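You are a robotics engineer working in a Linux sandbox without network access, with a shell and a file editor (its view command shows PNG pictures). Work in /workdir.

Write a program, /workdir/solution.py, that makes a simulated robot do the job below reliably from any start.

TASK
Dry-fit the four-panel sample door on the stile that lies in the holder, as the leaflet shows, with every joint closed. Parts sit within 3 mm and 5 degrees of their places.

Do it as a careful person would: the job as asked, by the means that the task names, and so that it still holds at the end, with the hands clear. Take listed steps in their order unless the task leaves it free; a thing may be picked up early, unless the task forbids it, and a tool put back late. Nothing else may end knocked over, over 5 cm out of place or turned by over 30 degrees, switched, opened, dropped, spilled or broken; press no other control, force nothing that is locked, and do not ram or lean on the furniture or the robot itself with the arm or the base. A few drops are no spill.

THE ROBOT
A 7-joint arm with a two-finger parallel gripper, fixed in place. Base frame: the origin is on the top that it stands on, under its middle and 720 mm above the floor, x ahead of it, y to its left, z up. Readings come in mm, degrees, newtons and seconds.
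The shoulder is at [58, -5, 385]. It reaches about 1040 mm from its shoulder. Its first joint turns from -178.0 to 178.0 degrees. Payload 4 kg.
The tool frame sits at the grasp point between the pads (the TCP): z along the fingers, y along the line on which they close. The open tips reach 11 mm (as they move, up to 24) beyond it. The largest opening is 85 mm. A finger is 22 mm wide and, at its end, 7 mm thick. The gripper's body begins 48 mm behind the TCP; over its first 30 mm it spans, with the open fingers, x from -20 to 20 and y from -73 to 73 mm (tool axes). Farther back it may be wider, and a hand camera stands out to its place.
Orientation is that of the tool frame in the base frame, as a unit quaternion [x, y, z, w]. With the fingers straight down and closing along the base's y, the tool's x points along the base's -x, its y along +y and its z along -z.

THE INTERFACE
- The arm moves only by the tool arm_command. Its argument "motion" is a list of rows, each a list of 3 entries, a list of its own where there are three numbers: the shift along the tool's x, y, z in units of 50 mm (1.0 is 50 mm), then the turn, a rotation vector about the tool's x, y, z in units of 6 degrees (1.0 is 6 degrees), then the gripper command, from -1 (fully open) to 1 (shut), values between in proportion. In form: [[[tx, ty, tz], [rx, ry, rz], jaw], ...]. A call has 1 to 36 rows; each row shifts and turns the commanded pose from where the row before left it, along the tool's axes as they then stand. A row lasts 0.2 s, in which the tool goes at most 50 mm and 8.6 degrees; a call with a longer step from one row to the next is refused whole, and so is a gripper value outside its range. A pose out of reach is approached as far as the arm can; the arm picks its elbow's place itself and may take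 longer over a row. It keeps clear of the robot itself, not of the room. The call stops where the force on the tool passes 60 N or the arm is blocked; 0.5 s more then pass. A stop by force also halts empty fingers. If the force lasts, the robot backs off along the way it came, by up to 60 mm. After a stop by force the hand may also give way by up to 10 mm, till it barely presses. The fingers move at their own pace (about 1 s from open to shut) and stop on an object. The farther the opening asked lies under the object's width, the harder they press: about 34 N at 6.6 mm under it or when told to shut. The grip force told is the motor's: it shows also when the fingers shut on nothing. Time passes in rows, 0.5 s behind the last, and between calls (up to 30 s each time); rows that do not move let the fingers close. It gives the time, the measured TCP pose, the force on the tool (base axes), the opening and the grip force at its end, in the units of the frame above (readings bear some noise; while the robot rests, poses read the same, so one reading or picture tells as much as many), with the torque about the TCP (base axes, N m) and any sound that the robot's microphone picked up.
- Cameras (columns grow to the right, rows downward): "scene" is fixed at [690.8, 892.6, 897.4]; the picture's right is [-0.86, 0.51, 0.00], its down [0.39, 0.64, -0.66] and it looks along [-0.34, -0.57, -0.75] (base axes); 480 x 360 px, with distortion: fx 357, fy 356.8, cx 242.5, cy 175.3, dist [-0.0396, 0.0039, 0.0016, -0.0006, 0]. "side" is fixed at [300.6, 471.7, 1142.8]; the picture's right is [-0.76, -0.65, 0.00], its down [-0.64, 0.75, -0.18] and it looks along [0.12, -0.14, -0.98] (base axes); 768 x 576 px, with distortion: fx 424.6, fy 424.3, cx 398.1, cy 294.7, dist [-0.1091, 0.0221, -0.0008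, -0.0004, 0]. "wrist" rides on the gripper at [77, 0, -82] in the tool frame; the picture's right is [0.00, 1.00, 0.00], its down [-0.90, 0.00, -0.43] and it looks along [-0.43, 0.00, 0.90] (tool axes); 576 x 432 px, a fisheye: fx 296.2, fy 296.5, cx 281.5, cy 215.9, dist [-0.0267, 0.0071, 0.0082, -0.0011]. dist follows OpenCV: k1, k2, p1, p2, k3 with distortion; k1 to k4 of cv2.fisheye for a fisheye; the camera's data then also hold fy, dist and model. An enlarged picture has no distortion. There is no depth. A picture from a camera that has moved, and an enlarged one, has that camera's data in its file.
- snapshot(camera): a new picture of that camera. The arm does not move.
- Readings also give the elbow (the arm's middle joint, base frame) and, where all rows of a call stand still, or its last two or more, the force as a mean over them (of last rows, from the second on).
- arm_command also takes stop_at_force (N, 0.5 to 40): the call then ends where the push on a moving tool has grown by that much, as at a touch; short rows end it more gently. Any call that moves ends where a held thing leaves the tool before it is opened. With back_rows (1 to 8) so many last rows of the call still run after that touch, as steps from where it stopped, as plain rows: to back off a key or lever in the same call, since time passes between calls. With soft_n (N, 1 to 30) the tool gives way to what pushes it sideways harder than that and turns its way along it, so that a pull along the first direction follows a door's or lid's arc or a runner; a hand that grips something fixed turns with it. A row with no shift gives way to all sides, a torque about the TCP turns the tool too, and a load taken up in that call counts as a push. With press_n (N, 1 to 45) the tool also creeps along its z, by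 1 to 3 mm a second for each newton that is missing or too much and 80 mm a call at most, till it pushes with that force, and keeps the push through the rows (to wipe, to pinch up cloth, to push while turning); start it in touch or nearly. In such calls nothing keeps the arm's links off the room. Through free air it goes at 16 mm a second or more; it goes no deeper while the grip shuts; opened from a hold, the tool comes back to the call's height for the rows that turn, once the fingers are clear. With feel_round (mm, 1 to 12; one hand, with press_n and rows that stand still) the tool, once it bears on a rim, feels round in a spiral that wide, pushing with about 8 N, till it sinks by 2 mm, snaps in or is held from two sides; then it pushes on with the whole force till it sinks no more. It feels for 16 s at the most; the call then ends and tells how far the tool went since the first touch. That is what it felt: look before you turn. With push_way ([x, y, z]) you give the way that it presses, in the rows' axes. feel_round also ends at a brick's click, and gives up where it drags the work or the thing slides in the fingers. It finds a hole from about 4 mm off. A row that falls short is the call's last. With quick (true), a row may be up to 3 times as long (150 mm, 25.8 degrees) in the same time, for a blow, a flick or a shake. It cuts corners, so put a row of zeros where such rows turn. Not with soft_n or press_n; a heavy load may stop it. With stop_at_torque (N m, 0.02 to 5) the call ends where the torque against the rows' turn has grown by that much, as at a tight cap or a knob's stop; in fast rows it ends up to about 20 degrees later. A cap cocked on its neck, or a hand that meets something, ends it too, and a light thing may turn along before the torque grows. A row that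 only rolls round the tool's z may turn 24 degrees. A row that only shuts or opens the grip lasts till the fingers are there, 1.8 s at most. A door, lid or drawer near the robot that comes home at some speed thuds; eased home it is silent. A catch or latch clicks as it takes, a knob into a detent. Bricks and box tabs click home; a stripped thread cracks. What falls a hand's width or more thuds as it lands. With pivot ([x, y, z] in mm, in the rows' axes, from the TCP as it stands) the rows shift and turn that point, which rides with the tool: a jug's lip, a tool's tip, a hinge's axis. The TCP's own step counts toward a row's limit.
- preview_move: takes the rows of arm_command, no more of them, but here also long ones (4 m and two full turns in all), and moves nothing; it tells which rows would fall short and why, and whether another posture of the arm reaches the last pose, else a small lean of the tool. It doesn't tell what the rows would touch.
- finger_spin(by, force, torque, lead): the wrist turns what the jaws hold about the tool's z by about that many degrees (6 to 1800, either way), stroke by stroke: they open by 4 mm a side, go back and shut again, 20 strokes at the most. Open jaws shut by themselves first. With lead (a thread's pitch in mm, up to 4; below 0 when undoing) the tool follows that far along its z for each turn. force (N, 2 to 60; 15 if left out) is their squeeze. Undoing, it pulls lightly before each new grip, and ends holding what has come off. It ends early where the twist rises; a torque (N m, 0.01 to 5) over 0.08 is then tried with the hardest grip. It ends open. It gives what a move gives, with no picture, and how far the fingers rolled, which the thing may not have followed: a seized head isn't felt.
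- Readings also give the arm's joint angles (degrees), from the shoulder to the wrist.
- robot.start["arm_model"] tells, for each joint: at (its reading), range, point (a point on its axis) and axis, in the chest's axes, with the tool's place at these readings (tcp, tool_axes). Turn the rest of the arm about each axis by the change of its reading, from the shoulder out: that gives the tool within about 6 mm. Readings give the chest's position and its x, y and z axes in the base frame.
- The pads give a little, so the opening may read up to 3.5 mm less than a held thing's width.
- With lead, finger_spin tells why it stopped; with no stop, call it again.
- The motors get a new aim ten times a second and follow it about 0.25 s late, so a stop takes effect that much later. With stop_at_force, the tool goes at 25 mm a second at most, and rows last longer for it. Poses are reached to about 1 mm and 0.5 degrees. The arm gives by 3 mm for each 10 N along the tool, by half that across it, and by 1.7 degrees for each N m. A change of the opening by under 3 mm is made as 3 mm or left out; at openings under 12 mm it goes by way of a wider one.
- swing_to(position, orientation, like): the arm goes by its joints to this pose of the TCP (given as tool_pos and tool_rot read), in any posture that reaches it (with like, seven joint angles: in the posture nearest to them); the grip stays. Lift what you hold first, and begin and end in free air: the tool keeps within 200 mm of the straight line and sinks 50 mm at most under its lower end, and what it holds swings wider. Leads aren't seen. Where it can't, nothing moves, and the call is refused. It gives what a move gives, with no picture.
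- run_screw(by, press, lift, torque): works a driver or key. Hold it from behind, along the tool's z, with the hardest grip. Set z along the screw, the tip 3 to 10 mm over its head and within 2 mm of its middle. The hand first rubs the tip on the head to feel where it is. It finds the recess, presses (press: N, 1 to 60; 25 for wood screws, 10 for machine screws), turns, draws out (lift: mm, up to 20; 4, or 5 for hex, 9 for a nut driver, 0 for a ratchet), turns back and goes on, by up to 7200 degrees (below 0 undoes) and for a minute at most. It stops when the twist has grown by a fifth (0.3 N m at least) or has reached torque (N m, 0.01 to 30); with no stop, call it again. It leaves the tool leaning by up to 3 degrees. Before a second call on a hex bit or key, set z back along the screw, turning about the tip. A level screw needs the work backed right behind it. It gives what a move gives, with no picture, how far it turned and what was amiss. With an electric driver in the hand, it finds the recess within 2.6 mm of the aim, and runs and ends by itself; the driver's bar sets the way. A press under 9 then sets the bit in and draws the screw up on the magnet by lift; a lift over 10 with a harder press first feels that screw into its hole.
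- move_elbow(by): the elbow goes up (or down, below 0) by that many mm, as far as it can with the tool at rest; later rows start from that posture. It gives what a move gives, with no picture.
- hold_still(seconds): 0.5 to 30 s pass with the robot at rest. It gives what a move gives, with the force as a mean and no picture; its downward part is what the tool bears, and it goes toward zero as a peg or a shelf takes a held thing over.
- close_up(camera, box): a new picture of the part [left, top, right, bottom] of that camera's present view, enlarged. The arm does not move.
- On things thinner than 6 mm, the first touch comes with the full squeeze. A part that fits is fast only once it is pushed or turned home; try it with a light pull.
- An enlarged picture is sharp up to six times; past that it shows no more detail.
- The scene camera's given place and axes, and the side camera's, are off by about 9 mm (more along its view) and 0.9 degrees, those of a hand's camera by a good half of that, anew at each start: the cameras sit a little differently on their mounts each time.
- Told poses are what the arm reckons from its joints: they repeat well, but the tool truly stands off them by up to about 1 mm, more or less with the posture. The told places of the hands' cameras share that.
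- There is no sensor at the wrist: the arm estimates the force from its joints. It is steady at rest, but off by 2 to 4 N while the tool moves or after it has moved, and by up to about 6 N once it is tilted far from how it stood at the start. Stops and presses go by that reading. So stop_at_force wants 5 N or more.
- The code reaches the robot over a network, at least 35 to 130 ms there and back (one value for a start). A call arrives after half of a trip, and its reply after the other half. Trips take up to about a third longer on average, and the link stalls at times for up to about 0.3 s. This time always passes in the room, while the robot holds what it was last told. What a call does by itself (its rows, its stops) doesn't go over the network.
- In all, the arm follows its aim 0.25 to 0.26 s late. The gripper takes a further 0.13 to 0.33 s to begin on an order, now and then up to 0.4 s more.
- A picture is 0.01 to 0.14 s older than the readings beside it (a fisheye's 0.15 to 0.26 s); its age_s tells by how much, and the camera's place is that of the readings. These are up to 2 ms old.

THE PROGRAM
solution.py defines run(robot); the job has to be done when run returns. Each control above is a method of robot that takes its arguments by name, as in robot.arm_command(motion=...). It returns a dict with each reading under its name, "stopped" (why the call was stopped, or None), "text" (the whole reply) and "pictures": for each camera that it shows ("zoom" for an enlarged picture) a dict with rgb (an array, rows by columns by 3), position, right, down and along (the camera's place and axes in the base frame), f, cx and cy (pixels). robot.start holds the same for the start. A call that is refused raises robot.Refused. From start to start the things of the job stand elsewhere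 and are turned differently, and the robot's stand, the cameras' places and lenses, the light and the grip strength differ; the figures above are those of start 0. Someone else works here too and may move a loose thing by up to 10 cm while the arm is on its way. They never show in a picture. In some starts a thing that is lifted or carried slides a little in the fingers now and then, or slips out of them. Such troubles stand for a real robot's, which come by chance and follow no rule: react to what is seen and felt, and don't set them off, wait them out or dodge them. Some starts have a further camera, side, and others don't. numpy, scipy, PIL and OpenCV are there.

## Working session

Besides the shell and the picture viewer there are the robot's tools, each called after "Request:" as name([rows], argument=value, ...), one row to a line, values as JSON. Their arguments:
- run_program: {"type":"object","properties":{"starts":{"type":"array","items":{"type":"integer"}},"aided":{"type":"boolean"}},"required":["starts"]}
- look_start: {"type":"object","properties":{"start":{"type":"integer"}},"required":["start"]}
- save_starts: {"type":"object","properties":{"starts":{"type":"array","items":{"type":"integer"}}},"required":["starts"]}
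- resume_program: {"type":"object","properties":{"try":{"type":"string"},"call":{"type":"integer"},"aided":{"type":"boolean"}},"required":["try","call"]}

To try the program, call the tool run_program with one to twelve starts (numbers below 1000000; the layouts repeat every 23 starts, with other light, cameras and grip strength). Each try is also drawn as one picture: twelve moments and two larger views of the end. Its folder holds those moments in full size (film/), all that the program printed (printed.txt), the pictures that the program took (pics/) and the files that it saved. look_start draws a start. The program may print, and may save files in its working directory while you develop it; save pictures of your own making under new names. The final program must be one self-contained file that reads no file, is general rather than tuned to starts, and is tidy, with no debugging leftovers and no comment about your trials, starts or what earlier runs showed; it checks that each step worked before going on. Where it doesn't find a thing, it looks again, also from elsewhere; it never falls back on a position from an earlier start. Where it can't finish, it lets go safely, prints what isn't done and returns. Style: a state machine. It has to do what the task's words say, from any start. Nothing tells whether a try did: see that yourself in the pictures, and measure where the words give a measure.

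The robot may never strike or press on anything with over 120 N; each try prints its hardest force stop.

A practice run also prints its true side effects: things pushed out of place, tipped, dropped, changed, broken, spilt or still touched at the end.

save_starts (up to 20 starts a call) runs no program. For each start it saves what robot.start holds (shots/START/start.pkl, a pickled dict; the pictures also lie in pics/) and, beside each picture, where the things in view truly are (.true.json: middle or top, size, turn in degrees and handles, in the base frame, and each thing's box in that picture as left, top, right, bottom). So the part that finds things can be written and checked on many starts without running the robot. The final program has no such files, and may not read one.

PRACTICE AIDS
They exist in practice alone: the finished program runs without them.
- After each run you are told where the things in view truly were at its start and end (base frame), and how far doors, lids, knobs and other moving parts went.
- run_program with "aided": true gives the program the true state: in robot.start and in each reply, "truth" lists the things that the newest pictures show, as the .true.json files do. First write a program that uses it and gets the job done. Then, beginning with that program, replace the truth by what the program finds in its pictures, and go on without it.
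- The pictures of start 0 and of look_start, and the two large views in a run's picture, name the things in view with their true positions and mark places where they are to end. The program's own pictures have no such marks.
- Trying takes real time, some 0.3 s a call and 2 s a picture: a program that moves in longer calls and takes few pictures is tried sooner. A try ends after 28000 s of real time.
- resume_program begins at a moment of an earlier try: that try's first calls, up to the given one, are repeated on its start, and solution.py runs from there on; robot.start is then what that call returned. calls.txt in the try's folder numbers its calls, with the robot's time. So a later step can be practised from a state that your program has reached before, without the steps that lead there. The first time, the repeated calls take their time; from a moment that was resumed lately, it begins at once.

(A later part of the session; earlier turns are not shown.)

Request:
run_program(starts=[148,149,150,151,152,153,154,155,156,157,158,159], aided=true)

```text
start 148: the program ran to its end; ended at 898 s after 500 calls; force stops 0; side effects: none; picture: runs/060_start148/film.png
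truly, at the start (base frame, mm): door stile middle [366.0, 314.0, 20.0], turned 88.0 degrees; wide door rail middle [205.0, -72.0, 104.0], turned 75.0 degrees; lock rail middle [398.0, -123.0, 104.0], turned 75.0 degrees; narrow door rail middle [302.0, -98.0, 104.0], turned 75.0 degrees; short raised panel middle [361.0, 657.0, 47.0], turned 86.0 degrees; short raised panel middle [242.0, 666.0, 47.0], turned 86.0 degrees; short muntin middle [431.0, 382.0, 15.0], turned 91.0 degrees; long raised panel middle [302.0, 661.0, 47.0], turned 86.0 degrees; long raised panel middle [182.0, 670.0, 47.0], turned 86.0 degrees; long muntin middle [428.0, 137.0, 15.0], turned 98.0 degrees; door stile middle [265.0, 270.0, 32.0], turned 90.0 degrees
truly, at the end (base frame, mm): door stile middle [266.0, 271.0, 212.0], turned 90.0 degrees; wide door rail middle [266.0, 101.0, 122.0], turned 90.0 degrees; lock rail middle [266.0, 256.0, 122.0], turned 90.0 degrees; narrow door rail middle [266.0, 451.0, 122.0], turned 90.0 degrees; short raised panel middle [266.0, 180.0, 164.0], turned -90.0 degrees; short raised panel middle [266.0, 181.0, 79.0], turned -90.0 degrees; short muntin middle [266.0, 181.0, 122.0], turned 90.0 degrees; long raised panel middle [265.0, 355.0, 79.0], turned -90.0 degrees; long raised panel middle [266.0, 355.0, 164.0], turned 90.0 degrees; long muntin middle [266.0, 356.0, 122.0], turned 90.0 degrees; door stile middle [265.0, 271.0, 32.0], turned 90.0 degrees
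The door is fitted, with every joint closed.

start 149: the program ran to its end; ended at 906 s after 502 calls; force stops 0; side effects: none; picture: runs/060_start149/film.png
truly, at the start (base frame, mm): door stile middle [372.0, 302.0, 20.0], turned 91.0 degrees; wide door rail middle [167.0, -107.0, 104.0], turned 103.0 degrees; lock rail middle [362.0, -60.0, 104.0], turned 103.0 degrees; narrow door rail middle [265.0, -83.0, 104.0], turned 103.0 degrees; short raised panel middle [410.0, 648.0, 47.0], turned 92.0 degrees; short raised panel middle [290.0, 644.0, 47.0], turned 92.0 degrees; short muntin middle [421.0, 382.0, 15.0], turned 91.0 degrees; long raised panel middle [350.0, 646.0, 47.0], turned 92.0 degrees; long raised panel middle [230.0, 642.0, 47.0], turned 92.0 degrees; long muntin middle [438.0, 186.0, 15.0], turned 87.0 degrees; door stile middle [265.0, 270.0, 32.0], turned 90.0 degrees; leaflet middle [0.0, 608.0, 133.0], turned 91.0 degrees; panel stand middle [320.0, 645.0, 10.0], turned 92.0 degrees
truly, at the end (base frame, mm): door stile middle [265.0, 270.0, 212.0], turned 90.0 degrees; wide door rail middle [265.0, 100.0, 122.0], turned 90.0 degrees; lock rail middle [265.0, 255.0, 122.0], turned 90.0 degrees; narrow door rail middle [265.0, 450.0, 122.0], turned 90.0 degrees; short raised panel middle [265.0, 180.0, 164.0], turned -90.0 degrees; short raised panel middle [265.0, 180.0, 79.0], turned -90.0 degrees; short muntin middle [265.0, 180.0, 122.0], turned 90.0 degrees; long raised panel middle [265.0, 355.0, 79.0], turned -90.0 degrees; long raised panel middle [265.0, 355.0, 164.0], turned 90.0 degrees; long muntin middle [265.0, 355.0, 122.0], turned 90.0 degrees; door stile middle [265.0, 270.0, 32.0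], turned 90.0 degrees
The door is fitted, with every joint closed.

start 150: the program ran to its end; ended at 1002 s after 550 calls; force stops 0; side effects: none; picture: runs/060_start150/film.png
truly, at the start (base frame, mm): door stile middle [360.0, 143.0, 20.0], turned 87.0 degrees; wide door rail middle [152.0, -158.0, 104.0], turned 95.0 degrees; lock rail middle [351.0, -142.0, 104.0], turned 95.0 degrees; narrow door rail middle [252.0, -150.0, 104.0], turned 95.0 degrees; short raised panel middle [359.0, 631.0, 47.0], turned 107.0 degrees; short raised panel middle [244.0, 595.0, 47.0], turned 107.0 degrees; short muntin middle [434.0, 364.0, 15.0], turned 82.0 degrees; long raised panel middle [302.0, 613.0, 47.0], turned 107.0 degrees; long raised panel middle [187.0, 577.0, 47.0], turned 107.0 degrees; long muntin middle [441.0, 165.0, 15.0], turned 92.0 degrees; door stile middle [265.0, 220.0, 32.0], turned 90.0 degrees
truly, at the end (base frame, mm): door stile middle [265.0, 220.0, 212.0], turned 90.0 degrees; wide door rail middle [265.0, 50.0, 122.0], turned 90.0 degrees; lock rail middle [265.0, 205.0, 122.0], turned 90.0 degrees; narrow door rail middle [265.0, 400.0, 122.0], turned 90.0 degrees; short raised panel middle [265.0, 130.0, 79.0], turned -90.0 degrees; short raised panel middle [265.0, 130.0, 164.0], turned -90.0 degrees; short muntin middle [265.0, 129.0, 122.0], turned 90.0 degrees; long raised panel middle [265.0, 306.0, 164.0], turned 90.0 degrees; long raised panel middle [265.0, 305.0, 79.0], turned 90.0 degrees; long muntin middle [265.0, 306.0, 122.0], turned 90.0 degrees; door stile middle [265.0, 220.0, 32.0], turned 90.0 degrees
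GRASP: the arm stopped short: stopped in row 8: the held thing left the tool; the commanded pose is now the measured one
The door is fitted, with every joint closed.

start 151: the program ran to its end; ended at 1022 s after 572 calls; force stops 0; side effects: none; picture: runs/060_start151/film.png
truly, at the start (base frame, mm): door stile middle [377.0, 279.0, 20.0], turned 91.0 degrees; wide door rail middle [210.0, -42.0, 104.0], turned 58.0 degrees; lock rail middle [380.0, -149.0, 104.0], turned 58.0 degrees; narrow door rail middle [295.0, -96.0, 104.0], turned 58.0 degrees; short raised panel middle [349.0, 687.0, 47.0], turned 120.0 degrees; short raised panel middle [245.0, 627.0, 47.0], turned 120.0 degrees; short muntin middle [441.0, 361.0, 15.0], turned 82.0 degrees; long raised panel middle [297.0, 657.0, 47.0], turned 120.0 degrees; long raised panel middle [194.0, 597.0, 47.0], turned 120.0 degrees; long muntin middle [434.0, 178.0, 15.0], turned 96.0 degrees; door stile middle [265.0, 270.0, 32.0], turned 90.0 degrees; leaflet middle [15.0, 659.0, 133.0], turned 89.0 degrees
truly, at the end (base frame, mm): door stile middle [265.0, 271.0, 212.0], turned 90.0 degrees; wide door rail middle [266.0, 100.0, 122.0], turned 90.0 degrees; lock rail middle [265.0, 256.0, 122.0], turned 90.0 degrees; narrow door rail middle [265.0, 450.0, 122.0], turned 90.0 degrees; short raised panel middle [265.0, 180.0, 164.0], turned -90.0 degrees; short raised panel middle [265.0, 180.0, 79.0], turned -90.0 degrees; short muntin middle [265.0, 181.0, 122.0], turned 90.0 degrees; long raised panel middle [265.0, 355.0, 164.0], turned -90.0 degrees; long raised panel middle [265.0, 355.0, 79.0], turned -90.0 degrees; long muntin middle [265.0, 356.0, 122.0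], turned 90.0 degrees; door stile middle [265.0, 271.0, 32.0], turned 90.0 degrees
The door is fitted, with every joint closed.

start 152: the program ran to its end; ended at 944 s after 521 calls; force stops 0; side effects: none; picture: runs/060_start152/film.png
truly, at the start (base frame, mm): door stile middle [358.0, 236.0, 20.0], turned 88.0 degrees; wide door rail middle [211.0, -116.0, 104.0], turned 107.0 degrees; lock rail middle [402.0, -56.0, 104.0], turned 107.0 degrees; narrow door rail middle [307.0, -86.0, 104.0], turned 107.0 degrees; short raised panel middle [330.0, 613.0, 47.0], turned 60.0 degrees; short raised panel middle [226.0, 673.0, 47.0], turned 60.0 degrees; short muntin middle [443.0, 441.0, 15.0], turned 89.0 degrees; long raised panel middle [278.0, 643.0, 47.0], turned 60.0 degrees; long raised panel middle [174.0, 703.0, 47.0], turned 60.0 degrees; long muntin middle [420.0, 173.0, 15.0], turned 92.0 degrees; door stile middle [265.0, 270.0, 32.0], turned 90.0 degrees; rail block middle [307.0, -86.0, 17.0], turned 107.0 degrees
truly, at the end (base frame, mm): door stile middle [265.0, 271.0, 212.0], turned 90.0 degrees; wide door rail middle [265.0, 101.0, 122.0], turned 90.0 degrees; lock rail middle [265.0, 256.0, 122.0], turned 90.0 degrees; narrow door rail middle [265.0, 451.0, 122.0], turned 90.0 degrees; short raised panel middle [265.0, 181.0, 164.0], turned -90.0 degrees; short raised panel middle [265.0, 181.0, 79.0], turned -90.0 degrees; short muntin middle [265.0, 181.0, 122.0], turned 90.0 degrees; long raised panel middle [265.0, 356.0, 164.0], turned 90.0 degrees; long raised panel middle [265.0, 355.0, 79.0], turned -90.0 degrees; long muntin middle [265.0, 357.0, 122.0], turned 90.0 degrees; door stile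 middle [265.0, 271.0, 32.0], turned 90.0 degrees
The door is fitted, with every joint closed.

start 153: the program ran to its end; ended at 941 s after 523 calls; force stops 0; side effects: none; picture: runs/060_start153/film.png
truly, at the start (base frame, mm): door stile middle [354.0, 298.0, 20.0], turned 91.0 degrees; wide door rail middle [167.0, -73.0, 104.0], turned 83.0 degrees; lock rail middle [366.0, -96.0, 104.0], turned 83.0 degrees; narrow door rail middle [266.0, -84.0, 104.0], turned 83.0 degrees; short raised panel middle [392.0, 653.0, 47.0], turned 92.0 degrees; short raised panel middle [272.0, 649.0, 47.0], turned 92.0 degrees; short muntin middle [425.0, 358.0, 15.0], turned 81.0 degrees; long raised panel middle [332.0, 651.0, 47.0], turned 92.0 degrees; long raised panel middle [212.0, 647.0, 47.0], turned 92.0 degrees; long muntin middle [425.0, 194.0, 15.0], turned 98.0 degrees; door stile middle [265.0, 270.0, 32.0], turned 90.0 degrees; leaflet middle [-69.0, 583.0, 133.0], turned 100.0 degrees; panel stand middle [302.0, 650.0, 10.0], turned 92.0 degrees
truly, at the end (base frame, mm): door stile middle [265.0, 270.0, 212.0], turned 90.0 degrees; wide door rail middle [265.0, 100.0, 122.0], turned 90.0 degrees; lock rail middle [265.0, 255.0, 122.0], turned 90.0 degrees; narrow door rail middle [265.0, 450.0, 122.0], turned 90.0 degrees; short raised panel middle [265.0, 180.0, 164.0], turned -90.0 degrees; short raised panel middle [265.0, 179.0, 79.0], turned -90.0 degrees; short muntin middle [265.0, 180.0, 122.0], turned 90.0 degrees; long raised panel middle [265.0, 354.0, 164.0], turned -90.0 degrees; long raised panel middle [265.0, 355.0, 79.0], turned -90.0 degrees; long muntin middle [265.0, 356.0, 122.0], turned 90.0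 degrees; door stile middle [265.0, 270.0, 32.0], turned 90.0 degrees
The door is fitted, with every joint closed.

start 154: the program ran to its end; ended at 919 s after 516 calls; force stops 0; side effects: none; picture: runs/060_start154/film.png
truly, at the start (base frame, mm): door stile middle [359.0, 266.0, 20.0], turned 93.0 degrees; wide door rail middle [184.0, -48.0, 104.0], turned 94.0 degrees; lock rail middle [384.0, -32.0, 104.0], turned 94.0 degrees; narrow door rail middle [284.0, -40.0, 104.0], turned 94.0 degrees; short raised panel middle [408.0, 574.0, 47.0], turned 69.0 degrees; short raised panel middle [296.0, 618.0, 47.0], turned 69.0 degrees; short muntin middle [437.0, 380.0, 15.0], turned 89.0 degrees; long raised panel middle [352.0, 596.0, 47.0], turned 69.0 degrees; long raised panel middle [240.0, 639.0, 47.0], turned 69.0 degrees; long muntin middle [429.0, 220.0, 15.0], turned 97.0 degrees; door stile middle [265.0, 270.0, 32.0], turned 90.0 degrees
truly, at the end (base frame, mm): door stile middle [265.0, 271.0, 212.0], turned 90.0 degrees; wide door rail middle [265.0, 101.0, 122.0], turned 90.0 degrees; lock rail middle [265.0, 256.0, 122.0], turned 90.0 degrees; narrow door rail middle [265.0, 451.0, 122.0], turned 90.0 degrees; short raised panel middle [265.0, 181.0, 164.0], turned -90.0 degrees; short raised panel middle [265.0, 180.0, 79.0], turned -90.0 degrees; short muntin middle [265.0, 181.0, 122.0], turned 90.0 degrees; long raised panel middle [265.0, 356.0, 164.0], turned 90.0 degrees; long raised panel middle [265.0, 355.0, 79.0], turned -90.0 degrees; long muntin middle [265.0, 357.0, 122.0], turned 90.0 degrees; door stile middle [265.0, 270.0, 32.0], turned 90.0 degrees
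The door is fitted, with every joint closed.

start 155: the program ran to its end; ended at 1991 s after 959 calls; force stops 0; side effects: none; picture: runs/060_start155/film.png
truly, at the start (base frame, mm): door stile middle [353.0, 302.0, 20.0], turned 90.0 degrees; wide door rail middle [168.0, -41.0, 104.0], turned 74.0 degrees; lock rail middle [360.0, -96.0, 104.0], turned 74.0 degrees; narrow door rail middle [264.0, -68.0, 104.0], turned 74.0 degrees; short raised panel middle [362.0, 678.0, 47.0], turned 116.0 degrees; short raised panel middle [254.0, 625.0, 47.0], turned 116.0 degrees; short muntin middle [424.0, 457.0, 15.0], turned 96.0 degrees; long raised panel middle [308.0, 651.0, 47.0], turned 116.0 degrees; long raised panel middle [200.0, 598.0, 47.0], turned 116.0 degrees; long muntin middle [418.0, 231.0, 15.0], turned 76.0 degrees; door stile middle [265.0, 270.0, 32.0], turned 90.0 degrees; leaflet middle [34.0, 518.0, 133.0], turned 92.0 degrees; panel stand middle [281.0, 638.0, 10.0], turned 116.0 degrees
truly, at the end (base frame, mm): door stile middle [265.0, 271.0, 212.0], turned 90.0 degrees; wide door rail middle [265.0, 101.0, 122.0], turned 90.0 degrees; lock rail middle [265.0, 256.0, 122.0], turned 90.0 degrees; narrow door rail middle [265.0, 451.0, 122.0], turned 90.0 degrees; short raised panel middle [265.0, 181.0, 79.0], turned -90.0 degrees; short raised panel middle [265.0, 181.0, 164.0], turned -90.0 degrees; short muntin middle [265.0, 181.0, 122.0], turned 90.0 degrees; long raised panel middle [265.0, 356.0, 164.0], turned -90.0 degrees; long raised panel middle [265.0, 357.0, 79.0], turned -90.0 degrees; long muntin middle [265.0, 356.0, 122.0], turned 90.0 degrees; door stile middle [265.0, 270.0, 32.0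], turned 90.0 degrees
CARRY: the arm stopped short: stopped in row 7: the held thing left the tool; the commanded pose is now the measured one
CARRY: the arm stopped short: stopped in row 9: the held thing left the tool; the commanded pose is now the measured one
The door is fitted, with every joint closed.

start 156: the program ran to its end; ended at 888 s after 502 calls; force stops 0; side effects: none; picture: runs/060_start156/film.png
truly, at the start (base frame, mm): door stile middle [362.0, 281.0, 20.0], turned 89.0 degrees; wide door rail middle [178.0, -59.0, 104.0], turned 68.0 degrees; lock rail middle [363.0, -135.0, 104.0], turned 68.0 degrees; narrow door rail middle [271.0, -97.0, 104.0], turned 68.0 degrees; short raised panel middle [327.0, 591.0, 47.0], turned 91.0 degrees; short raised panel middle [207.0, 588.0, 47.0], turned 91.0 degrees; short muntin middle [442.0, 438.0, 15.0], turned 93.0 degrees; long raised panel middle [267.0, 590.0, 47.0], turned 91.0 degrees; long raised panel middle [147.0, 587.0, 47.0], turned 91.0 degrees; long muntin middle [427.0, 236.0, 15.0], turned 92.0 degrees; door stile middle [265.0, 270.0, 32.0], turned 90.0 degrees; leaflet middle [-34.0, 470.0, 133.0], turned 94.0 degrees; panel stand middle [237.0, 589.0, 10.0], turned 91.0 degrees
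truly, at the end (base frame, mm): door stile middle [265.0, 271.0, 212.0], turned 90.0 degrees; wide door rail middle [265.0, 100.0, 122.0], turned 90.0 degrees; lock rail middle [265.0, 256.0, 122.0], turned 90.0 degrees; narrow door rail middle [265.0, 451.0, 122.0], turned 90.0 degrees; short raised panel middle [265.0, 180.0, 164.0], turned -90.0 degrees; short raised panel middle [265.0, 180.0, 79.0], turned -90.0 degrees; short muntin middle [265.0, 180.0, 122.0], turned 90.0 degrees; long raised panel middle [265.0, 356.0, 79.0], turned -90.0 degrees; long raised panel middle [265.0, 356.0, 164.0], turned 90.0 degrees; long muntin middle [265.0, 356.0, 122.0], turned 90.0 degrees; door stile middle [265.0, 270.0, 32.0], turned 90.0 degrees
The door is fitted, with every joint closed.

start 157: the program ran to its end; ended at 1102 s after 621 calls; force stops 0; side effects: none; picture: runs/060_start157/film.png
truly, at the start (base frame, mm): door stile middle [375.0, 299.0, 20.0], turned 90.0 degrees; wide door rail middle [217.0, -71.0, 104.0], turned 74.0 degrees; lock rail middle [410.0, -125.0, 104.0], turned 74.0 degrees; narrow door rail middle [314.0, -98.0, 104.0], turned 74.0 degrees; short raised panel middle [336.0, 639.0, 47.0], turned 91.0 degrees; short raised panel middle [216.0, 638.0, 47.0], turned 91.0 degrees; short muntin middle [426.0, 405.0, 15.0], turned 82.0 degrees; long raised panel middle [276.0, 639.0, 47.0], turned 91.0 degrees; long raised panel middle [156.0, 637.0, 47.0], turned 91.0 degrees; long muntin middle [428.0, 193.0, 15.0], turned 82.0 degrees; door stile middle [265.0, 270.0, 32.0], turned 90.0 degrees
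truly, at the end (base frame, mm): door stile middle [265.0, 271.0, 212.0], turned 90.0 degrees; wide door rail middle [265.0, 100.0, 122.0], turned 90.0 degrees; lock rail middle [265.0, 255.0, 122.0], turned 90.0 degrees; narrow door rail middle [265.0, 450.0, 122.0], turned 90.0 degrees; short raised panel middle [265.0, 180.0, 164.0], turned -90.0 degrees; short raised panel middle [265.0, 180.0, 79.0], turned -90.0 degrees; short muntin middle [265.0, 180.0, 122.0], turned -90.0 degrees; long raised panel middle [265.0, 356.0, 164.0], turned 90.0 degrees; long raised panel middle [265.0, 355.0, 79.0], turned -90.0 degrees; long muntin middle [265.0, 356.0, 122.0], turned 90.0 degrees; door stile middle [265.0, 270.0, 32.0], turned 90.0 degrees
CARRY: the arm stopped short: stopped in row 7: the held thing left the tool; the commanded pose is now the measured one
The door is fitted, with every joint closed.

start 158: the program ran to its end; ended at 927 s after 514 calls; force stops 0; side effects: none; picture: runs/060_start158/film.png
truly, at the start (base frame, mm): door stile middle [361.0, 327.0, 20.0], turned 92.0 degrees; wide door rail middle [185.0, -27.0, 104.0], turned 85.0 degrees; lock rail middle [384.0, -43.0, 104.0], turned 85.0 degrees; narrow door rail middle [284.0, -35.0, 104.0], turned 85.0 degrees; short raised panel middle [336.0, 627.0, 47.0], turned 78.0 degrees; short raised panel middle [219.0, 652.0, 47.0], turned 78.0 degrees; short muntin middle [431.0, 437.0, 15.0], turned 79.0 degrees; long raised panel middle [277.0, 640.0, 47.0], turned 78.0 degrees; long raised panel middle [160.0, 665.0, 47.0], turned 78.0 degrees; long muntin middle [425.0, 185.0, 15.0], turned 96.0 degrees; door stile middle [265.0, 270.0, 32.0],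 turned 90.0 degrees; panel stand middle [248.0, 646.0, 10.0], turned 78.0 degrees
truly, at the end (base frame, mm): door stile middle [265.0, 271.0, 212.0], turned 90.0 degrees; wide door rail middle [265.0, 101.0, 122.0], turned 90.0 degrees; lock rail middle [265.0, 256.0, 122.0], turned 90.0 degrees; narrow door rail middle [265.0, 451.0, 122.0], turned 90.0 degrees; short raised panel middle [265.0, 181.0, 164.0], turned -90.0 degrees; short raised panel middle [265.0, 180.0, 79.0], turned -90.0 degrees; short muntin middle [265.0, 180.0, 122.0], turned 90.0 degrees; long raised panel middle [265.0, 356.0, 164.0], turned 90.0 degrees; long raised panel middle [265.0, 356.0, 79.0], turned -90.0 degrees; long muntin middle [265.0, 356.0, 122.0], turned 90.0 degrees; door stile middle [265.0, 270.0, 32.0], turned 90.0 degrees
The door is fitted, with every joint closed.

start 159: the program ran to its end; ended at 921 s after 502 calls; force stops 0; side effects: none; picture: runs/060_start159/film.png
truly, at the start (base frame, mm): door stile middle [357.0, 252.0, 20.0], turned 90.0 degrees; wide door rail middle [206.0, -33.0, 104.0], turned 87.0 degrees; lock rail middle [406.0, -44.0, 104.0], turned 87.0 degrees; narrow door rail middle [306.0, -38.0, 104.0], turned 87.0 degrees; short raised panel middle [335.0, 621.0, 47.0], turned 62.0 degrees; short raised panel middle [229.0, 678.0, 47.0], turned 62.0 degrees; short muntin middle [409.0, 321.0, 15.0], turned 86.0 degrees; long raised panel middle [282.0, 650.0, 47.0], turned 62.0 degrees; long raised panel middle [176.0, 707.0, 47.0], turned 62.0 degrees; long muntin middle [415.0, 137.0, 15.0], turned 96.0 degrees; door stile middle [265.0, 270.0, 32.0], turned 90.0 degrees
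truly, at the end (base frame, mm): door stile middle [265.0, 270.0, 212.0], turned 90.0 degrees; wide door rail middle [265.0, 100.0, 122.0], turned 90.0 degrees; lock rail middle [265.0, 255.0, 122.0], turned 90.0 degrees; narrow door rail middle [265.0, 450.0, 122.0], turned 90.0 degrees; short raised panel middle [265.0, 180.0, 164.0], turned -90.0 degrees; short raised panel middle [265.0, 180.0, 79.0], turned -90.0 degrees; short muntin middle [265.0, 180.0, 122.0], turned 90.0 degrees; long raised panel middle [265.0, 355.0, 164.0], turned -90.0 degrees; long raised panel middle [265.0, 356.0, 79.0], turned -90.0 degrees; long muntin middle [265.0, 356.0, 122.0], turned 90.0 degrees; door stile middle [265.0, 270.0, 32.0], turned 90.0 degrees
The door is fitted, with every joint closed.
```

```bash
cd /workdir && ls && ls dev && cp -r src dev/src_v12 && python3 dev/final.py && grep -n "note(" solution.py | head; wc -l solution.py; cp solution.py dev/final_v4.py
```

```text
build.sh
dev
pics
replays
runs
shots
solution.py
src
start0
drop.sh
ed.py
ends.py
f_job_v1.py
final.py
final_v1.py
final_v2.py
final_v3.py
kin.py
lg.sh
lib.py
mkres.py
mont.py
note.py
off.py
replay.py
show.py
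src_v1
src_v10
src_v11
src_v2
src_v3
src_v4
src_v5
src_v6
src_v7
src_v8
src_v9
sum.sh
t1.py
t10.py
t11.py
t12.py
t13.py
t14.py
t15.py
t16.py
t17.py
t18.py
t19.py
t2.py
t20.py
t21.py
t22.py
t3.py
t30.py
t31.py
t32.py
t33.py
t34.py
t35.py
t36.py
t37.py
t38.py
t39.py
t4.py
t40.py
t41.py
t42.py
t43.py
t44.py
t45.py
t46.py
t47.py
t48.py
t49.py
t5.py
t6.py
t60.py
t61.py
t62.py
t63.py
t64.py
t7.py
t70.py
t71.py
t8.py
t80.py
t81.py
t9.py
x_drop.py
x_head.py
x_neg.py
x_setdown.py
x_sing.py
x_survey.py
x_zoom.py
2418 lines; long: []
2418 solution.py
```

Request:
run_program(starts=[160,161,162,163,164,165,166,167,168,169,170,171])

```text
start 160: the program ran to its end; ended at 1027 s after 583 calls; force stops 0; side effects: none; picture: runs/061_start160/film.png
truly, at the start (base frame, mm): door stile middle [360.0, 216.0, 20.0], turned 88.0 degrees; wide door rail middle [170.0, -187.0, 104.0], turned 117.0 degrees; lock rail middle [349.0, -97.0, 104.0], turned 117.0 degrees; narrow door rail middle [259.0, -142.0, 104.0], turned 117.0 degrees; short raised panel middle [408.0, 574.0, 47.0], turned 77.0 degrees; short raised panel middle [291.0, 602.0, 47.0], turned 77.0 degrees; short muntin middle [433.0, 307.0, 15.0], turned 100.0 degrees; long raised panel middle [350.0, 588.0, 47.0], turned 77.0 degrees; long raised panel middle [233.0, 616.0, 47.0], turned 77.0 degrees; long muntin middle [434.0, 76.0, 15.0], turned 86.0 degrees; door stile middle [265.0, 220.0, 32.0], turned 90.0 degrees
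truly, at the end (base frame, mm): door stile middle [265.0, 221.0, 212.0], turned 90.0 degrees; wide door rail middle [265.0, 51.0, 122.0], turned 90.0 degrees; lock rail middle [265.0, 206.0, 122.0], turned 90.0 degrees; narrow door rail middle [265.0, 401.0, 122.0], turned 90.0 degrees; short raised panel middle [265.0, 131.0, 79.0], turned -90.0 degrees; short raised panel middle [265.0, 131.0, 164.0], turned -90.0 degrees; short muntin middle [265.0, 130.0, 122.0], turned 90.0 degrees; long raised panel middle [265.0, 306.0, 79.0], turned -90.0 degrees; long raised panel middle [265.0, 306.0, 164.0], turned 90.0 degrees; long muntin middle [265.0, 306.0, 122.0], turned 90.0 degrees; door stile middle [265.0, 220.0, 32.0], turned 90.0 degrees
CARRY: the arm stopped short: stopped in row 6: the held thing left the tool; the commanded pose is now the measured one
The door is fitted, with every joint closed.

start 161: the program ran to its end; ended at 964 s after 538 calls; force stops 0; side effects: none; picture: runs/061_start161/film.png
truly, at the start (base frame, mm): door stile middle [368.0, 292.0, 20.0], turned 93.0 degrees; wide door rail middle [223.0, -103.0, 104.0], turned 92.0 degrees; lock rail middle [423.0, -96.0, 104.0], turned 92.0 degrees; narrow door rail middle [323.0, -99.0, 104.0], turned 92.0 degrees; short raised panel middle [395.0, 632.0, 47.0], turned 101.0 degrees; short raised panel middle [277.0, 609.0, 47.0], turned 101.0 degrees; short muntin middle [433.0, 411.0, 15.0], turned 85.0 degrees; long raised panel middle [336.0, 621.0, 47.0], turned 101.0 degrees; long raised panel middle [218.0, 597.0, 47.0], turned 101.0 degrees; long muntin middle [428.0, 190.0, 15.0], turned 95.0 degrees; door stile middle [265.0, 270.0, 32.0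], turned 90.0 degrees
truly, at the end (base frame, mm): door stile middle [266.0, 270.0, 212.0], turned 90.0 degrees; wide door rail middle [265.0, 100.0, 122.0], turned 90.0 degrees; lock rail middle [265.0, 255.0, 122.0], turned 90.0 degrees; narrow door rail middle [265.0, 450.0, 122.0], turned 90.0 degrees; short raised panel middle [265.0, 181.0, 79.0], turned -90.0 degrees; short raised panel middle [266.0, 180.0, 164.0], turned -90.0 degrees; short muntin middle [265.0, 181.0, 122.0], turned 90.0 degrees; long raised panel middle [266.0, 356.0, 164.0], turned -90.0 degrees; long raised panel middle [266.0, 356.0, 79.0], turned 90.0 degrees; long muntin middle [266.0, 355.0, 122.0], turned 90.0 degrees; door stile middle [265.0, 270.0, 32.0], turned 90.0 degrees
The door is fitted, with every joint closed.

start 162: the program ran to its end; ended at 960 s after 544 calls; force stops 0; side effects: none; picture: runs/061_start162/film.png
truly, at the start (base frame, mm): door stile middle [369.0, 289.0, 20.0], turned 91.0 degrees; wide door rail middle [181.0, -120.0, 104.0], turned 118.0 degrees; lock rail middle [357.0, -25.0, 104.0], turned 118.0 degrees; narrow door rail middle [269.0, -72.0, 104.0], turned 118.0 degrees; short raised panel middle [363.0, 677.0, 47.0], turned 113.0 degrees; short raised panel middle [253.0, 629.0, 47.0], turned 113.0 degrees; short muntin middle [423.0, 445.0, 15.0], turned 96.0 degrees; long raised panel middle [308.0, 653.0, 47.0], turned 113.0 degrees; long raised panel middle [198.0, 606.0, 47.0], turned 113.0 degrees; long muntin middle [431.0, 228.0, 15.0], turned 89.0 degrees; door stile middle [265.0, 270.0, 32.0], turned 90.0 degrees; leaflet middle [-27.0, 541.0, 133.0], turned 93.0 degrees; panel stand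 middle [280.0, 641.0, 10.0], turned 113.0 degrees
truly, at the end (base frame, mm): door stile middle [265.0, 271.0, 212.0], turned 90.0 degrees; wide door rail middle [265.0, 100.0, 122.0], turned 90.0 degrees; lock rail middle [265.0, 256.0, 122.0], turned 90.0 degrees; narrow door rail middle [265.0, 451.0, 122.0], turned 90.0 degrees; short raised panel middle [265.0, 180.0, 164.0], turned -90.0 degrees; short raised panel middle [265.0, 181.0, 79.0], turned -90.0 degrees; short muntin middle [265.0, 181.0, 122.0], turned 90.0 degrees; long raised panel middle [265.0, 356.0, 164.0], turned -90.0 degrees; long raised panel middle [265.0, 356.0, 79.0], turned 90.0 degrees; long muntin middle [265.0, 357.0, 122.0], turned 90.0 degrees; door stile middle [265.0, 271.0, 32.0], turned 90.0 degrees
The door is fitted, with every joint closed.

start 163: the program ran to its end; ended at 1003 s after 554 calls; force stops 0; side effects: none; picture: runs/061_start163/film.png
truly, at the start (base frame, mm): door stile middle [365.0, -146.0, 20.0], turned 47.0 degrees; wide door rail middle [-55.0, -218.0, 104.0], turned 53.0 degrees; lock rail middle [105.0, -338.0, 104.0], turned 53.0 degrees; narrow door rail middle [25.0, -278.0, 104.0], turned 53.0 degrees; short raised panel middle [684.0, 148.0, 47.0], turned 61.0 degrees; short raised panel middle [579.0, 206.0, 47.0], turned 61.0 degrees; short muntin middle [537.0, -76.0, 15.0], turned 43.0 degrees; long raised panel middle [631.0, 177.0, 47.0], turned 61.0 degrees; long raised panel middle [526.0, 235.0, 47.0], turned 61.0 degrees; long muntin middle [341.0, -262.0, 15.0], turned 49.0 degrees; door stile middle [308.0, -67.0, 32.0], turned 45.0 degrees; rail block middle [25.0, -278.0, 17.0], turned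 53.0 degrees
truly, at the end (base frame, mm): door stile middle [308.0, -67.0, 212.0], turned 45.0 degrees; wide door rail middle [188.0, -187.0, 122.0], turned 45.0 degrees; lock rail middle [298.0, -78.0, 122.0], turned 45.0 degrees; narrow door rail middle [436.0, 60.0, 122.0], turned 45.0 degrees; short raised panel middle [245.0, -131.0, 164.0], turned -135.0 degrees; short raised panel middle [245.0, -131.0, 79.0], turned 45.0 degrees; short muntin middle [244.0, -131.0, 122.0], turned 45.0 degrees; long raised panel middle [369.0, -7.0, 164.0], turned 45.0 degrees; long raised panel middle [368.0, -7.0, 79.0], turned 45.0 degrees; long muntin middle [369.0, -7.0, 122.0], turned -135.0 degrees; door stile middle [308.0, -67.0, 32.0], turned 45.0 degrees
CARRY: the arm stopped short: stopped in row 5: the held thing left the tool; the commanded pose is now the measured one
The door is fitted, with every joint closed.

start 164: the program ran to its end; ended at 899 s after 508 calls; force stops 0; side effects: none; picture: runs/061_start164/film.png
truly, at the start (base frame, mm): door stile middle [349.0, 273.0, 20.0], turned 91.0 degrees; wide door rail middle [186.0, -90.0, 104.0], turned 84.0 degrees; lock rail middle [385.0, -110.0, 104.0], turned 84.0 degrees; narrow door rail middle [285.0, -100.0, 104.0], turned 84.0 degrees; short raised panel middle [372.0, 652.0, 47.0], turned 104.0 degrees; short raised panel middle [255.0, 623.0, 47.0], turned 104.0 degrees; short muntin middle [413.0, 388.0, 15.0], turned 92.0 degrees; long raised panel middle [313.0, 638.0, 47.0], turned 104.0 degrees; long raised panel middle [197.0, 608.0, 47.0], turned 104.0 degrees; long muntin middle [422.0, 146.0, 15.0], turned 89.0 degrees; door stile middle [265.0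, 270.0, 32.0], turned 90.0 degrees; panel stand middle [284.0, 630.0, 10.0], turned 104.0 degrees
truly, at the end (base frame, mm): door stile middle [265.0, 271.0, 212.0], turned 90.0 degrees; wide door rail middle [265.0, 100.0, 122.0], turned 90.0 degrees; lock rail middle [265.0, 256.0, 122.0], turned 90.0 degrees; narrow door rail middle [265.0, 451.0, 122.0], turned 90.0 degrees; short raised panel middle [265.0, 181.0, 79.0], turned -90.0 degrees; short raised panel middle [265.0, 181.0, 164.0], turned -90.0 degrees; short muntin middle [265.0, 180.0, 122.0], turned 90.0 degrees; long raised panel middle [265.0, 355.0, 164.0], turned -90.0 degrees; long raised panel middle [265.0, 357.0, 79.0], turned -90.0 degrees; long muntin middle [265.0, 356.0, 122.0], turned 90.0 degrees; door stile middle [265.0, 270.0, 32.0], turned 90.0 degrees
The door is fitted, with every joint closed.

start 165: the program ran to its end; ended at 990 s after 583 calls; force stops 0; side effects: none; picture: runs/061_start165/film.png
truly, at the start (base frame, mm): door stile middle [367.0, 257.0, 20.0], turned 88.0 degrees; wide door rail middle [178.0, -50.0, 104.0], turned 68.0 degrees; lock rail middle [364.0, -125.0, 104.0], turned 68.0 degrees; narrow door rail middle [271.0, -88.0, 104.0], turned 68.0 degrees; short raised panel middle [355.0, 624.0, 47.0], turned 82.0 degrees; short raised panel middle [237.0, 641.0, 47.0], turned 82.0 degrees; short muntin middle [448.0, 425.0, 15.0], turned 88.0 degrees; long raised panel middle [296.0, 633.0, 47.0], turned 82.0 degrees; long raised panel middle [177.0, 650.0, 47.0], turned 82.0 degrees; long muntin middle [438.0, 151.0, 15.0], turned 87.0 degrees; door stile middle [265.0, 270.0, 32.0], turned 90.0 degrees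; rail block middle [271.0, -88.0, 17.0], turned 68.0 degrees
truly, at the end (base frame, mm): door stile middle [265.0, 270.0, 212.0], turned 90.0 degrees; wide door rail middle [265.0, 100.0, 122.0], turned 90.0 degrees; lock rail middle [265.0, 256.0, 122.0], turned 90.0 degrees; narrow door rail middle [265.0, 451.0, 122.0], turned 90.0 degrees; short raised panel middle [265.0, 181.0, 164.0], turned -90.0 degrees; short raised panel middle [265.0, 181.0, 79.0], turned -90.0 degrees; short muntin middle [265.0, 181.0, 122.0], turned 90.0 degrees; long raised panel middle [265.0, 356.0, 164.0], turned 90.0 degrees; long raised panel middle [265.0, 356.0, 79.0], turned -90.0 degrees; long muntin middle [265.0, 355.0, 122.0], turned 90.0 degrees; door stile middle [265.0, 270.0, 32.0], turned 90.0 degrees
GRASP: the arm stopped short: stopped in row 7: the held thing left the tool; the commanded pose is now the measured one
The door is fitted, with every joint closed.

start 166: the program ran to its end; ended at 873 s after 502 calls; force stops 0; side effects: none; picture: runs/061_start166/film.png
truly, at the start (base frame, mm): door stile middle [370.0, -136.0, 20.0], turned 44.0 degrees; wide door rail middle [-38.0, -240.0, 104.0], turned 63.0 degrees; lock rail middle [141.0, -330.0, 104.0], turned 63.0 degrees; narrow door rail middle [52.0, -285.0, 104.0], turned 63.0 degrees; short raised panel middle [611.0, 60.0, 47.0], turned 14.0 degrees; short raised panel middle [582.0, 177.0, 47.0], turned 14.0 degrees; short muntin middle [485.0, -108.0, 15.0], turned 38.0 degrees; long raised panel middle [596.0, 118.0, 47.0], turned 14.0 degrees; long raised panel middle [567.0, 235.0, 47.0], turned 14.0 degrees; long muntin middle [357.0, -239.0, 15.0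], turned 34.0 degrees; door stile middle [308.0, -67.0, 32.0], turned 45.0 degrees; panel stand middle [589.0, 147.0, 10.0], turned 14.0 degrees
truly, at the end (base frame, mm): door stile middle [308.0, -67.0, 212.0], turned 45.0 degrees; wide door rail middle [188.0, -188.0, 122.0], turned 45.0 degrees; lock rail middle [297.0, -78.0, 122.0], turned 45.0 degrees; narrow door rail middle [435.0, 61.0, 122.0], turned 45.0 degrees; short raised panel middle [244.0, -131.0, 79.0], turned -135.0 degrees; short raised panel middle [244.0, -131.0, 164.0], turned 45.0 degrees; short muntin middle [244.0, -131.0, 122.0], turned 45.0 degrees; long raised panel middle [368.0, -7.0, 79.0], turned -135.0 degrees; long raised panel middle [368.0, -7.0, 164.0], turned 45.0 degrees; long muntin middle [368.0, -7.0, 122.0], turned 45.0 degrees; door stile middle [308.0, -67.0, 32.0], turned 45.0 degrees
The door is fitted, with every joint closed.

start 167: the program ran to its end; ended at 1024 s after 553 calls; force stops 0; side effects: none; picture: runs/061_start167/film.png
truly, at the start (base frame, mm): door stile middle [365.0, 259.0, 20.0], turned 92.0 degrees; wide door rail middle [204.0, -123.0, 104.0], turned 111.0 degrees; lock rail middle [390.0, -50.0, 104.0], turned 111.0 degrees; narrow door rail middle [297.0, -87.0, 104.0], turned 111.0 degrees; short raised panel middle [332.0, 587.0, 47.0], turned 82.0 degrees; short raised panel middle [213.0, 604.0, 47.0], turned 82.0 degrees; short muntin middle [429.0, 444.0, 15.0], turned 80.0 degrees; long raised panel middle [272.0, 595.0, 47.0], turned 82.0 degrees; long raised panel middle [153.0, 613.0, 47.0], turned 82.0 degrees; long muntin middle [425.0, 206.0, 15.0], turned 84.0 degrees; door stile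 middle [265.0, 270.0, 32.0], turned 90.0 degrees; leaflet middle [-41.0, 554.0, 133.0], turned 95.0 degrees; panel stand middle [243.0, 600.0, 10.0], turned 82.0 degrees
truly, at the end (base frame, mm): door stile middle [266.0, 271.0, 212.0], turned 90.0 degrees; wide door rail middle [266.0, 100.0, 122.0], turned 90.0 degrees; lock rail middle [265.0, 255.0, 122.0], turned 90.0 degrees; narrow door rail middle [266.0, 451.0, 122.0], turned 90.0 degrees; short raised panel middle [266.0, 180.0, 164.0], turned -90.0 degrees; short raised panel middle [265.0, 180.0, 79.0], turned -90.0 degrees; short muntin middle [265.0, 181.0, 122.0], turned 90.0 degrees; long raised panel middle [266.0, 356.0, 79.0], turned -90.0 degrees; long raised panel middle [266.0, 355.0, 164.0], turned 90.0 degrees; long muntin middle [266.0, 356.0, 122.0], turned 90.0 degrees; door stile middle [265.0, 270.0, 32.0], turned 90.0 degrees
GRASP: the arm stopped short: stopped in row 9: the held thing left the tool; the commanded pose is now the measured one
The door is fitted, with every joint closed.

start 168: the program ran to its end; ended at 917 s after 504 calls; force stops 0; side effects: none; picture: runs/061_start168/film.png
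truly, at the start (base frame, mm): door stile middle [388.0, -142.0, 20.0], turned 45.0 degrees; wide door rail middle [-54.0, -225.0, 104.0], turned 59.0 degrees; lock rail middle [117.0, -330.0, 104.0], turned 59.0 degrees; narrow door rail middle [31.0, -278.0, 104.0], turned 59.0 degrees; short raised panel middle [624.0, 156.0, 47.0], turned 68.0 degrees; short raised panel middle [513.0, 202.0, 47.0], turned 68.0 degrees; short muntin middle [530.0, -84.0, 15.0], turned 35.0 degrees; long raised panel middle [569.0, 179.0, 47.0], turned 68.0 degrees; long raised panel middle [458.0, 224.0, 47.0], turned 68.0 degrees; long muntin middle [369.0, -231.0, 15.0], turned 47.0 degrees; door stile middle [308.0, -67.0, 32.0], turned 45.0 degrees; rail block middle [31.0, -278.0, 17.0], turned 59.0 degrees
truly, at the end (base frame, mm): door stile middle [309.0, -67.0, 212.0], turned 45.0 degrees; wide door rail middle [188.0, -187.0, 122.0], turned 45.0 degrees; lock rail middle [298.0, -78.0, 122.0], turned 45.0 degrees; narrow door rail middle [435.0, 60.0, 122.0], turned 45.0 degrees; short raised panel middle [244.0, -131.0, 164.0], turned 45.0 degrees; short raised panel middle [245.0, -130.0, 79.0], turned 45.0 degrees; short muntin middle [245.0, -130.0, 122.0], turned 45.0 degrees; long raised panel middle [369.0, -7.0, 164.0], turned 45.0 degrees; long raised panel middle [368.0, -7.0, 79.0], turned 45.0 degrees; long muntin middle [369.0, -7.0, 122.0], turned -135.0 degrees; door stile middle [308.0, -67.0, 32.0], turned 45.0 degrees
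The door is fitted, with every joint closed.

start 169: the program ran to its end; ended at 890 s after 508 calls; force stops 0; side effects: none; picture: runs/061_start169/film.png
truly, at the start (base frame, mm): door stile middle [357.0, 260.0, 20.0], turned 89.0 degrees; wide door rail middle [189.0, -48.0, 104.0], turned 91.0 degrees; lock rail middle [389.0, -45.0, 104.0], turned 91.0 degrees; narrow door rail middle [289.0, -46.0, 104.0], turned 91.0 degrees; short raised panel middle [346.0, 654.0, 47.0], turned 87.0 degrees; short raised panel middle [226.0, 661.0, 47.0], turned 87.0 degrees; short muntin middle [429.0, 420.0, 15.0], turned 74.0 degrees; long raised panel middle [286.0, 658.0, 47.0], turned 87.0 degrees; long raised panel middle [166.0, 665.0, 47.0], turned 87.0 degrees; long muntin middle [430.0, 237.0, 15.0], turned 93.0 degrees; door stile middle [265.0, 270.0, 32.0], turned 90.0 degrees; leaflet middle [17.0, 509.0, 133.0], turned 89.0 degrees; panel stand middle [256.0, 659.0, 10.0], turned 87.0 degrees
truly, at the end (base frame, mm): door stile middle [266.0, 270.0, 212.0], turned 90.0 degrees; wide door rail middle [266.0, 100.0, 122.0], turned 90.0 degrees; lock rail middle [265.0, 255.0, 122.0], turned 90.0 degrees; narrow door rail middle [265.0, 450.0, 122.0], turned 90.0 degrees; short raised panel middle [266.0, 180.0, 164.0], turned -90.0 degrees; short raised panel middle [265.0, 180.0, 79.0], turned -90.0 degrees; short muntin middle [265.0, 180.0, 122.0], turned 90.0 degrees; long raised panel middle [265.0, 355.0, 79.0], turned -90.0 degrees; long raised panel middle [265.0, 355.0, 164.0], turned 90.0 degrees; long muntin middle [265.0, 356.0, 122.0], turned 90.0 degrees; door stile middle [265.0, 270.0, 32.0], turned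 90.0 degrees
The door is fitted, with every joint closed.

start 170: the program ran to its end; ended at 921 s after 525 calls; force stops 0; side effects: none; picture: runs/061_start170/film.png
truly, at the start (base frame, mm): door stile middle [363.0, 268.0, 20.0], turned 94.0 degrees; wide door rail middle [171.0, -198.0, 104.0], turned 117.0 degrees; lock rail middle [350.0, -107.0, 104.0], turned 117.0 degrees; narrow door rail middle [261.0, -153.0, 104.0], turned 117.0 degrees; short raised panel middle [394.0, 585.0, 47.0], turned 78.0 degrees; short raised panel middle [277.0, 611.0, 47.0], turned 78.0 degrees; short muntin middle [427.0, 344.0, 15.0], turned 92.0 degrees; long raised panel middle [335.0, 598.0, 47.0], turned 78.0 degrees; long raised panel middle [218.0, 623.0, 47.0], turned 78.0 degrees; long muntin middle [424.0, 153.0, 15.0], turned 86.0 degrees; door stile middle [265.0, 220.0, 32.0], turned 90.0 degrees; panel stand middle [306.0, 604.0, 10.0], turned 78.0 degrees; leaflet middle [14.0, 532.0, 133.0], turned 91.0 degrees
truly, at the end (base frame, mm): door stile middle [265.0, 221.0, 212.0], turned 90.0 degrees; wide door rail middle [265.0, 51.0, 122.0], turned 90.0 degrees; lock rail middle [265.0, 206.0, 122.0], turned 90.0 degrees; narrow door rail middle [265.0, 401.0, 122.0], turned 90.0 degrees; short raised panel middle [265.0, 131.0, 164.0], turned -90.0 degrees; short raised panel middle [265.0, 131.0, 79.0], turned -90.0 degrees; short muntin middle [265.0, 130.0, 122.0], turned 90.0 degrees; long raised panel middle [265.0, 306.0, 164.0], turned 90.0 degrees; long raised panel middle [265.0, 307.0, 79.0], turned -90.0 degrees; long muntin middle [265.0, 305.0, 122.0], turned 90.0 degrees; door stile middle [265.0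, 220.0, 32.0], turned 90.0 degrees
The door is fitted, with every joint closed.

start 171: the program ran to its end; ended at 1110 s after 600 calls; force stops 0; side effects: none; picture: runs/061_start171/film.png
truly, at the start (base frame, mm): door stile middle [366.0, 314.0, 20.0], turned 88.0 degrees; wide door rail middle [205.0, -72.0, 104.0], turned 75.0 degrees; lock rail middle [398.0, -123.0, 104.0], turned 75.0 degrees; narrow door rail middle [302.0, -98.0, 104.0], turned 75.0 degrees; short raised panel middle [361.0, 657.0, 47.0], turned 86.0 degrees; short raised panel middle [242.0, 666.0, 47.0], turned 86.0 degrees; short muntin middle [431.0, 382.0, 15.0], turned 91.0 degrees; long raised panel middle [302.0, 661.0, 47.0], turned 86.0 degrees; long raised panel middle [182.0, 670.0, 47.0], turned 86.0 degrees; long muntin middle [428.0, 137.0, 15.0], turned 98.0 degrees; door stile middle [265.0, 270.0, 32.0], turned 90.0 degrees
truly, at the end (base frame, mm): door stile middle [265.0, 270.0, 212.0], turned 90.0 degrees; wide door rail middle [266.0, 100.0, 122.0], turned 90.0 degrees; lock rail middle [265.0, 255.0, 122.0], turned 90.0 degrees; narrow door rail middle [265.0, 450.0, 122.0], turned 90.0 degrees; short raised panel middle [265.0, 180.0, 164.0], turned -90.0 degrees; short raised panel middle [265.0, 180.0, 79.0], turned -90.0 degrees; short muntin middle [265.0, 180.0, 122.0], turned 90.0 degrees; long raised panel middle [265.0, 355.0, 79.0], turned -90.0 degrees; long raised panel middle [265.0, 355.0, 164.0], turned 90.0 degrees; long muntin middle [265.0, 356.0, 122.0], turned 90.0 degrees; door stile middle [265.0, 270.0, 32.0], turned 90.0 degrees
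CARRY: the arm stopped short: stopped in row 4: the held thing left the tool; the commanded pose is now the measured one
GRASP: the arm stopped short: stopped in row 8: the held thing left the tool; the commanded pose is now the measured one
The door is fitted, with every joint closed.
```

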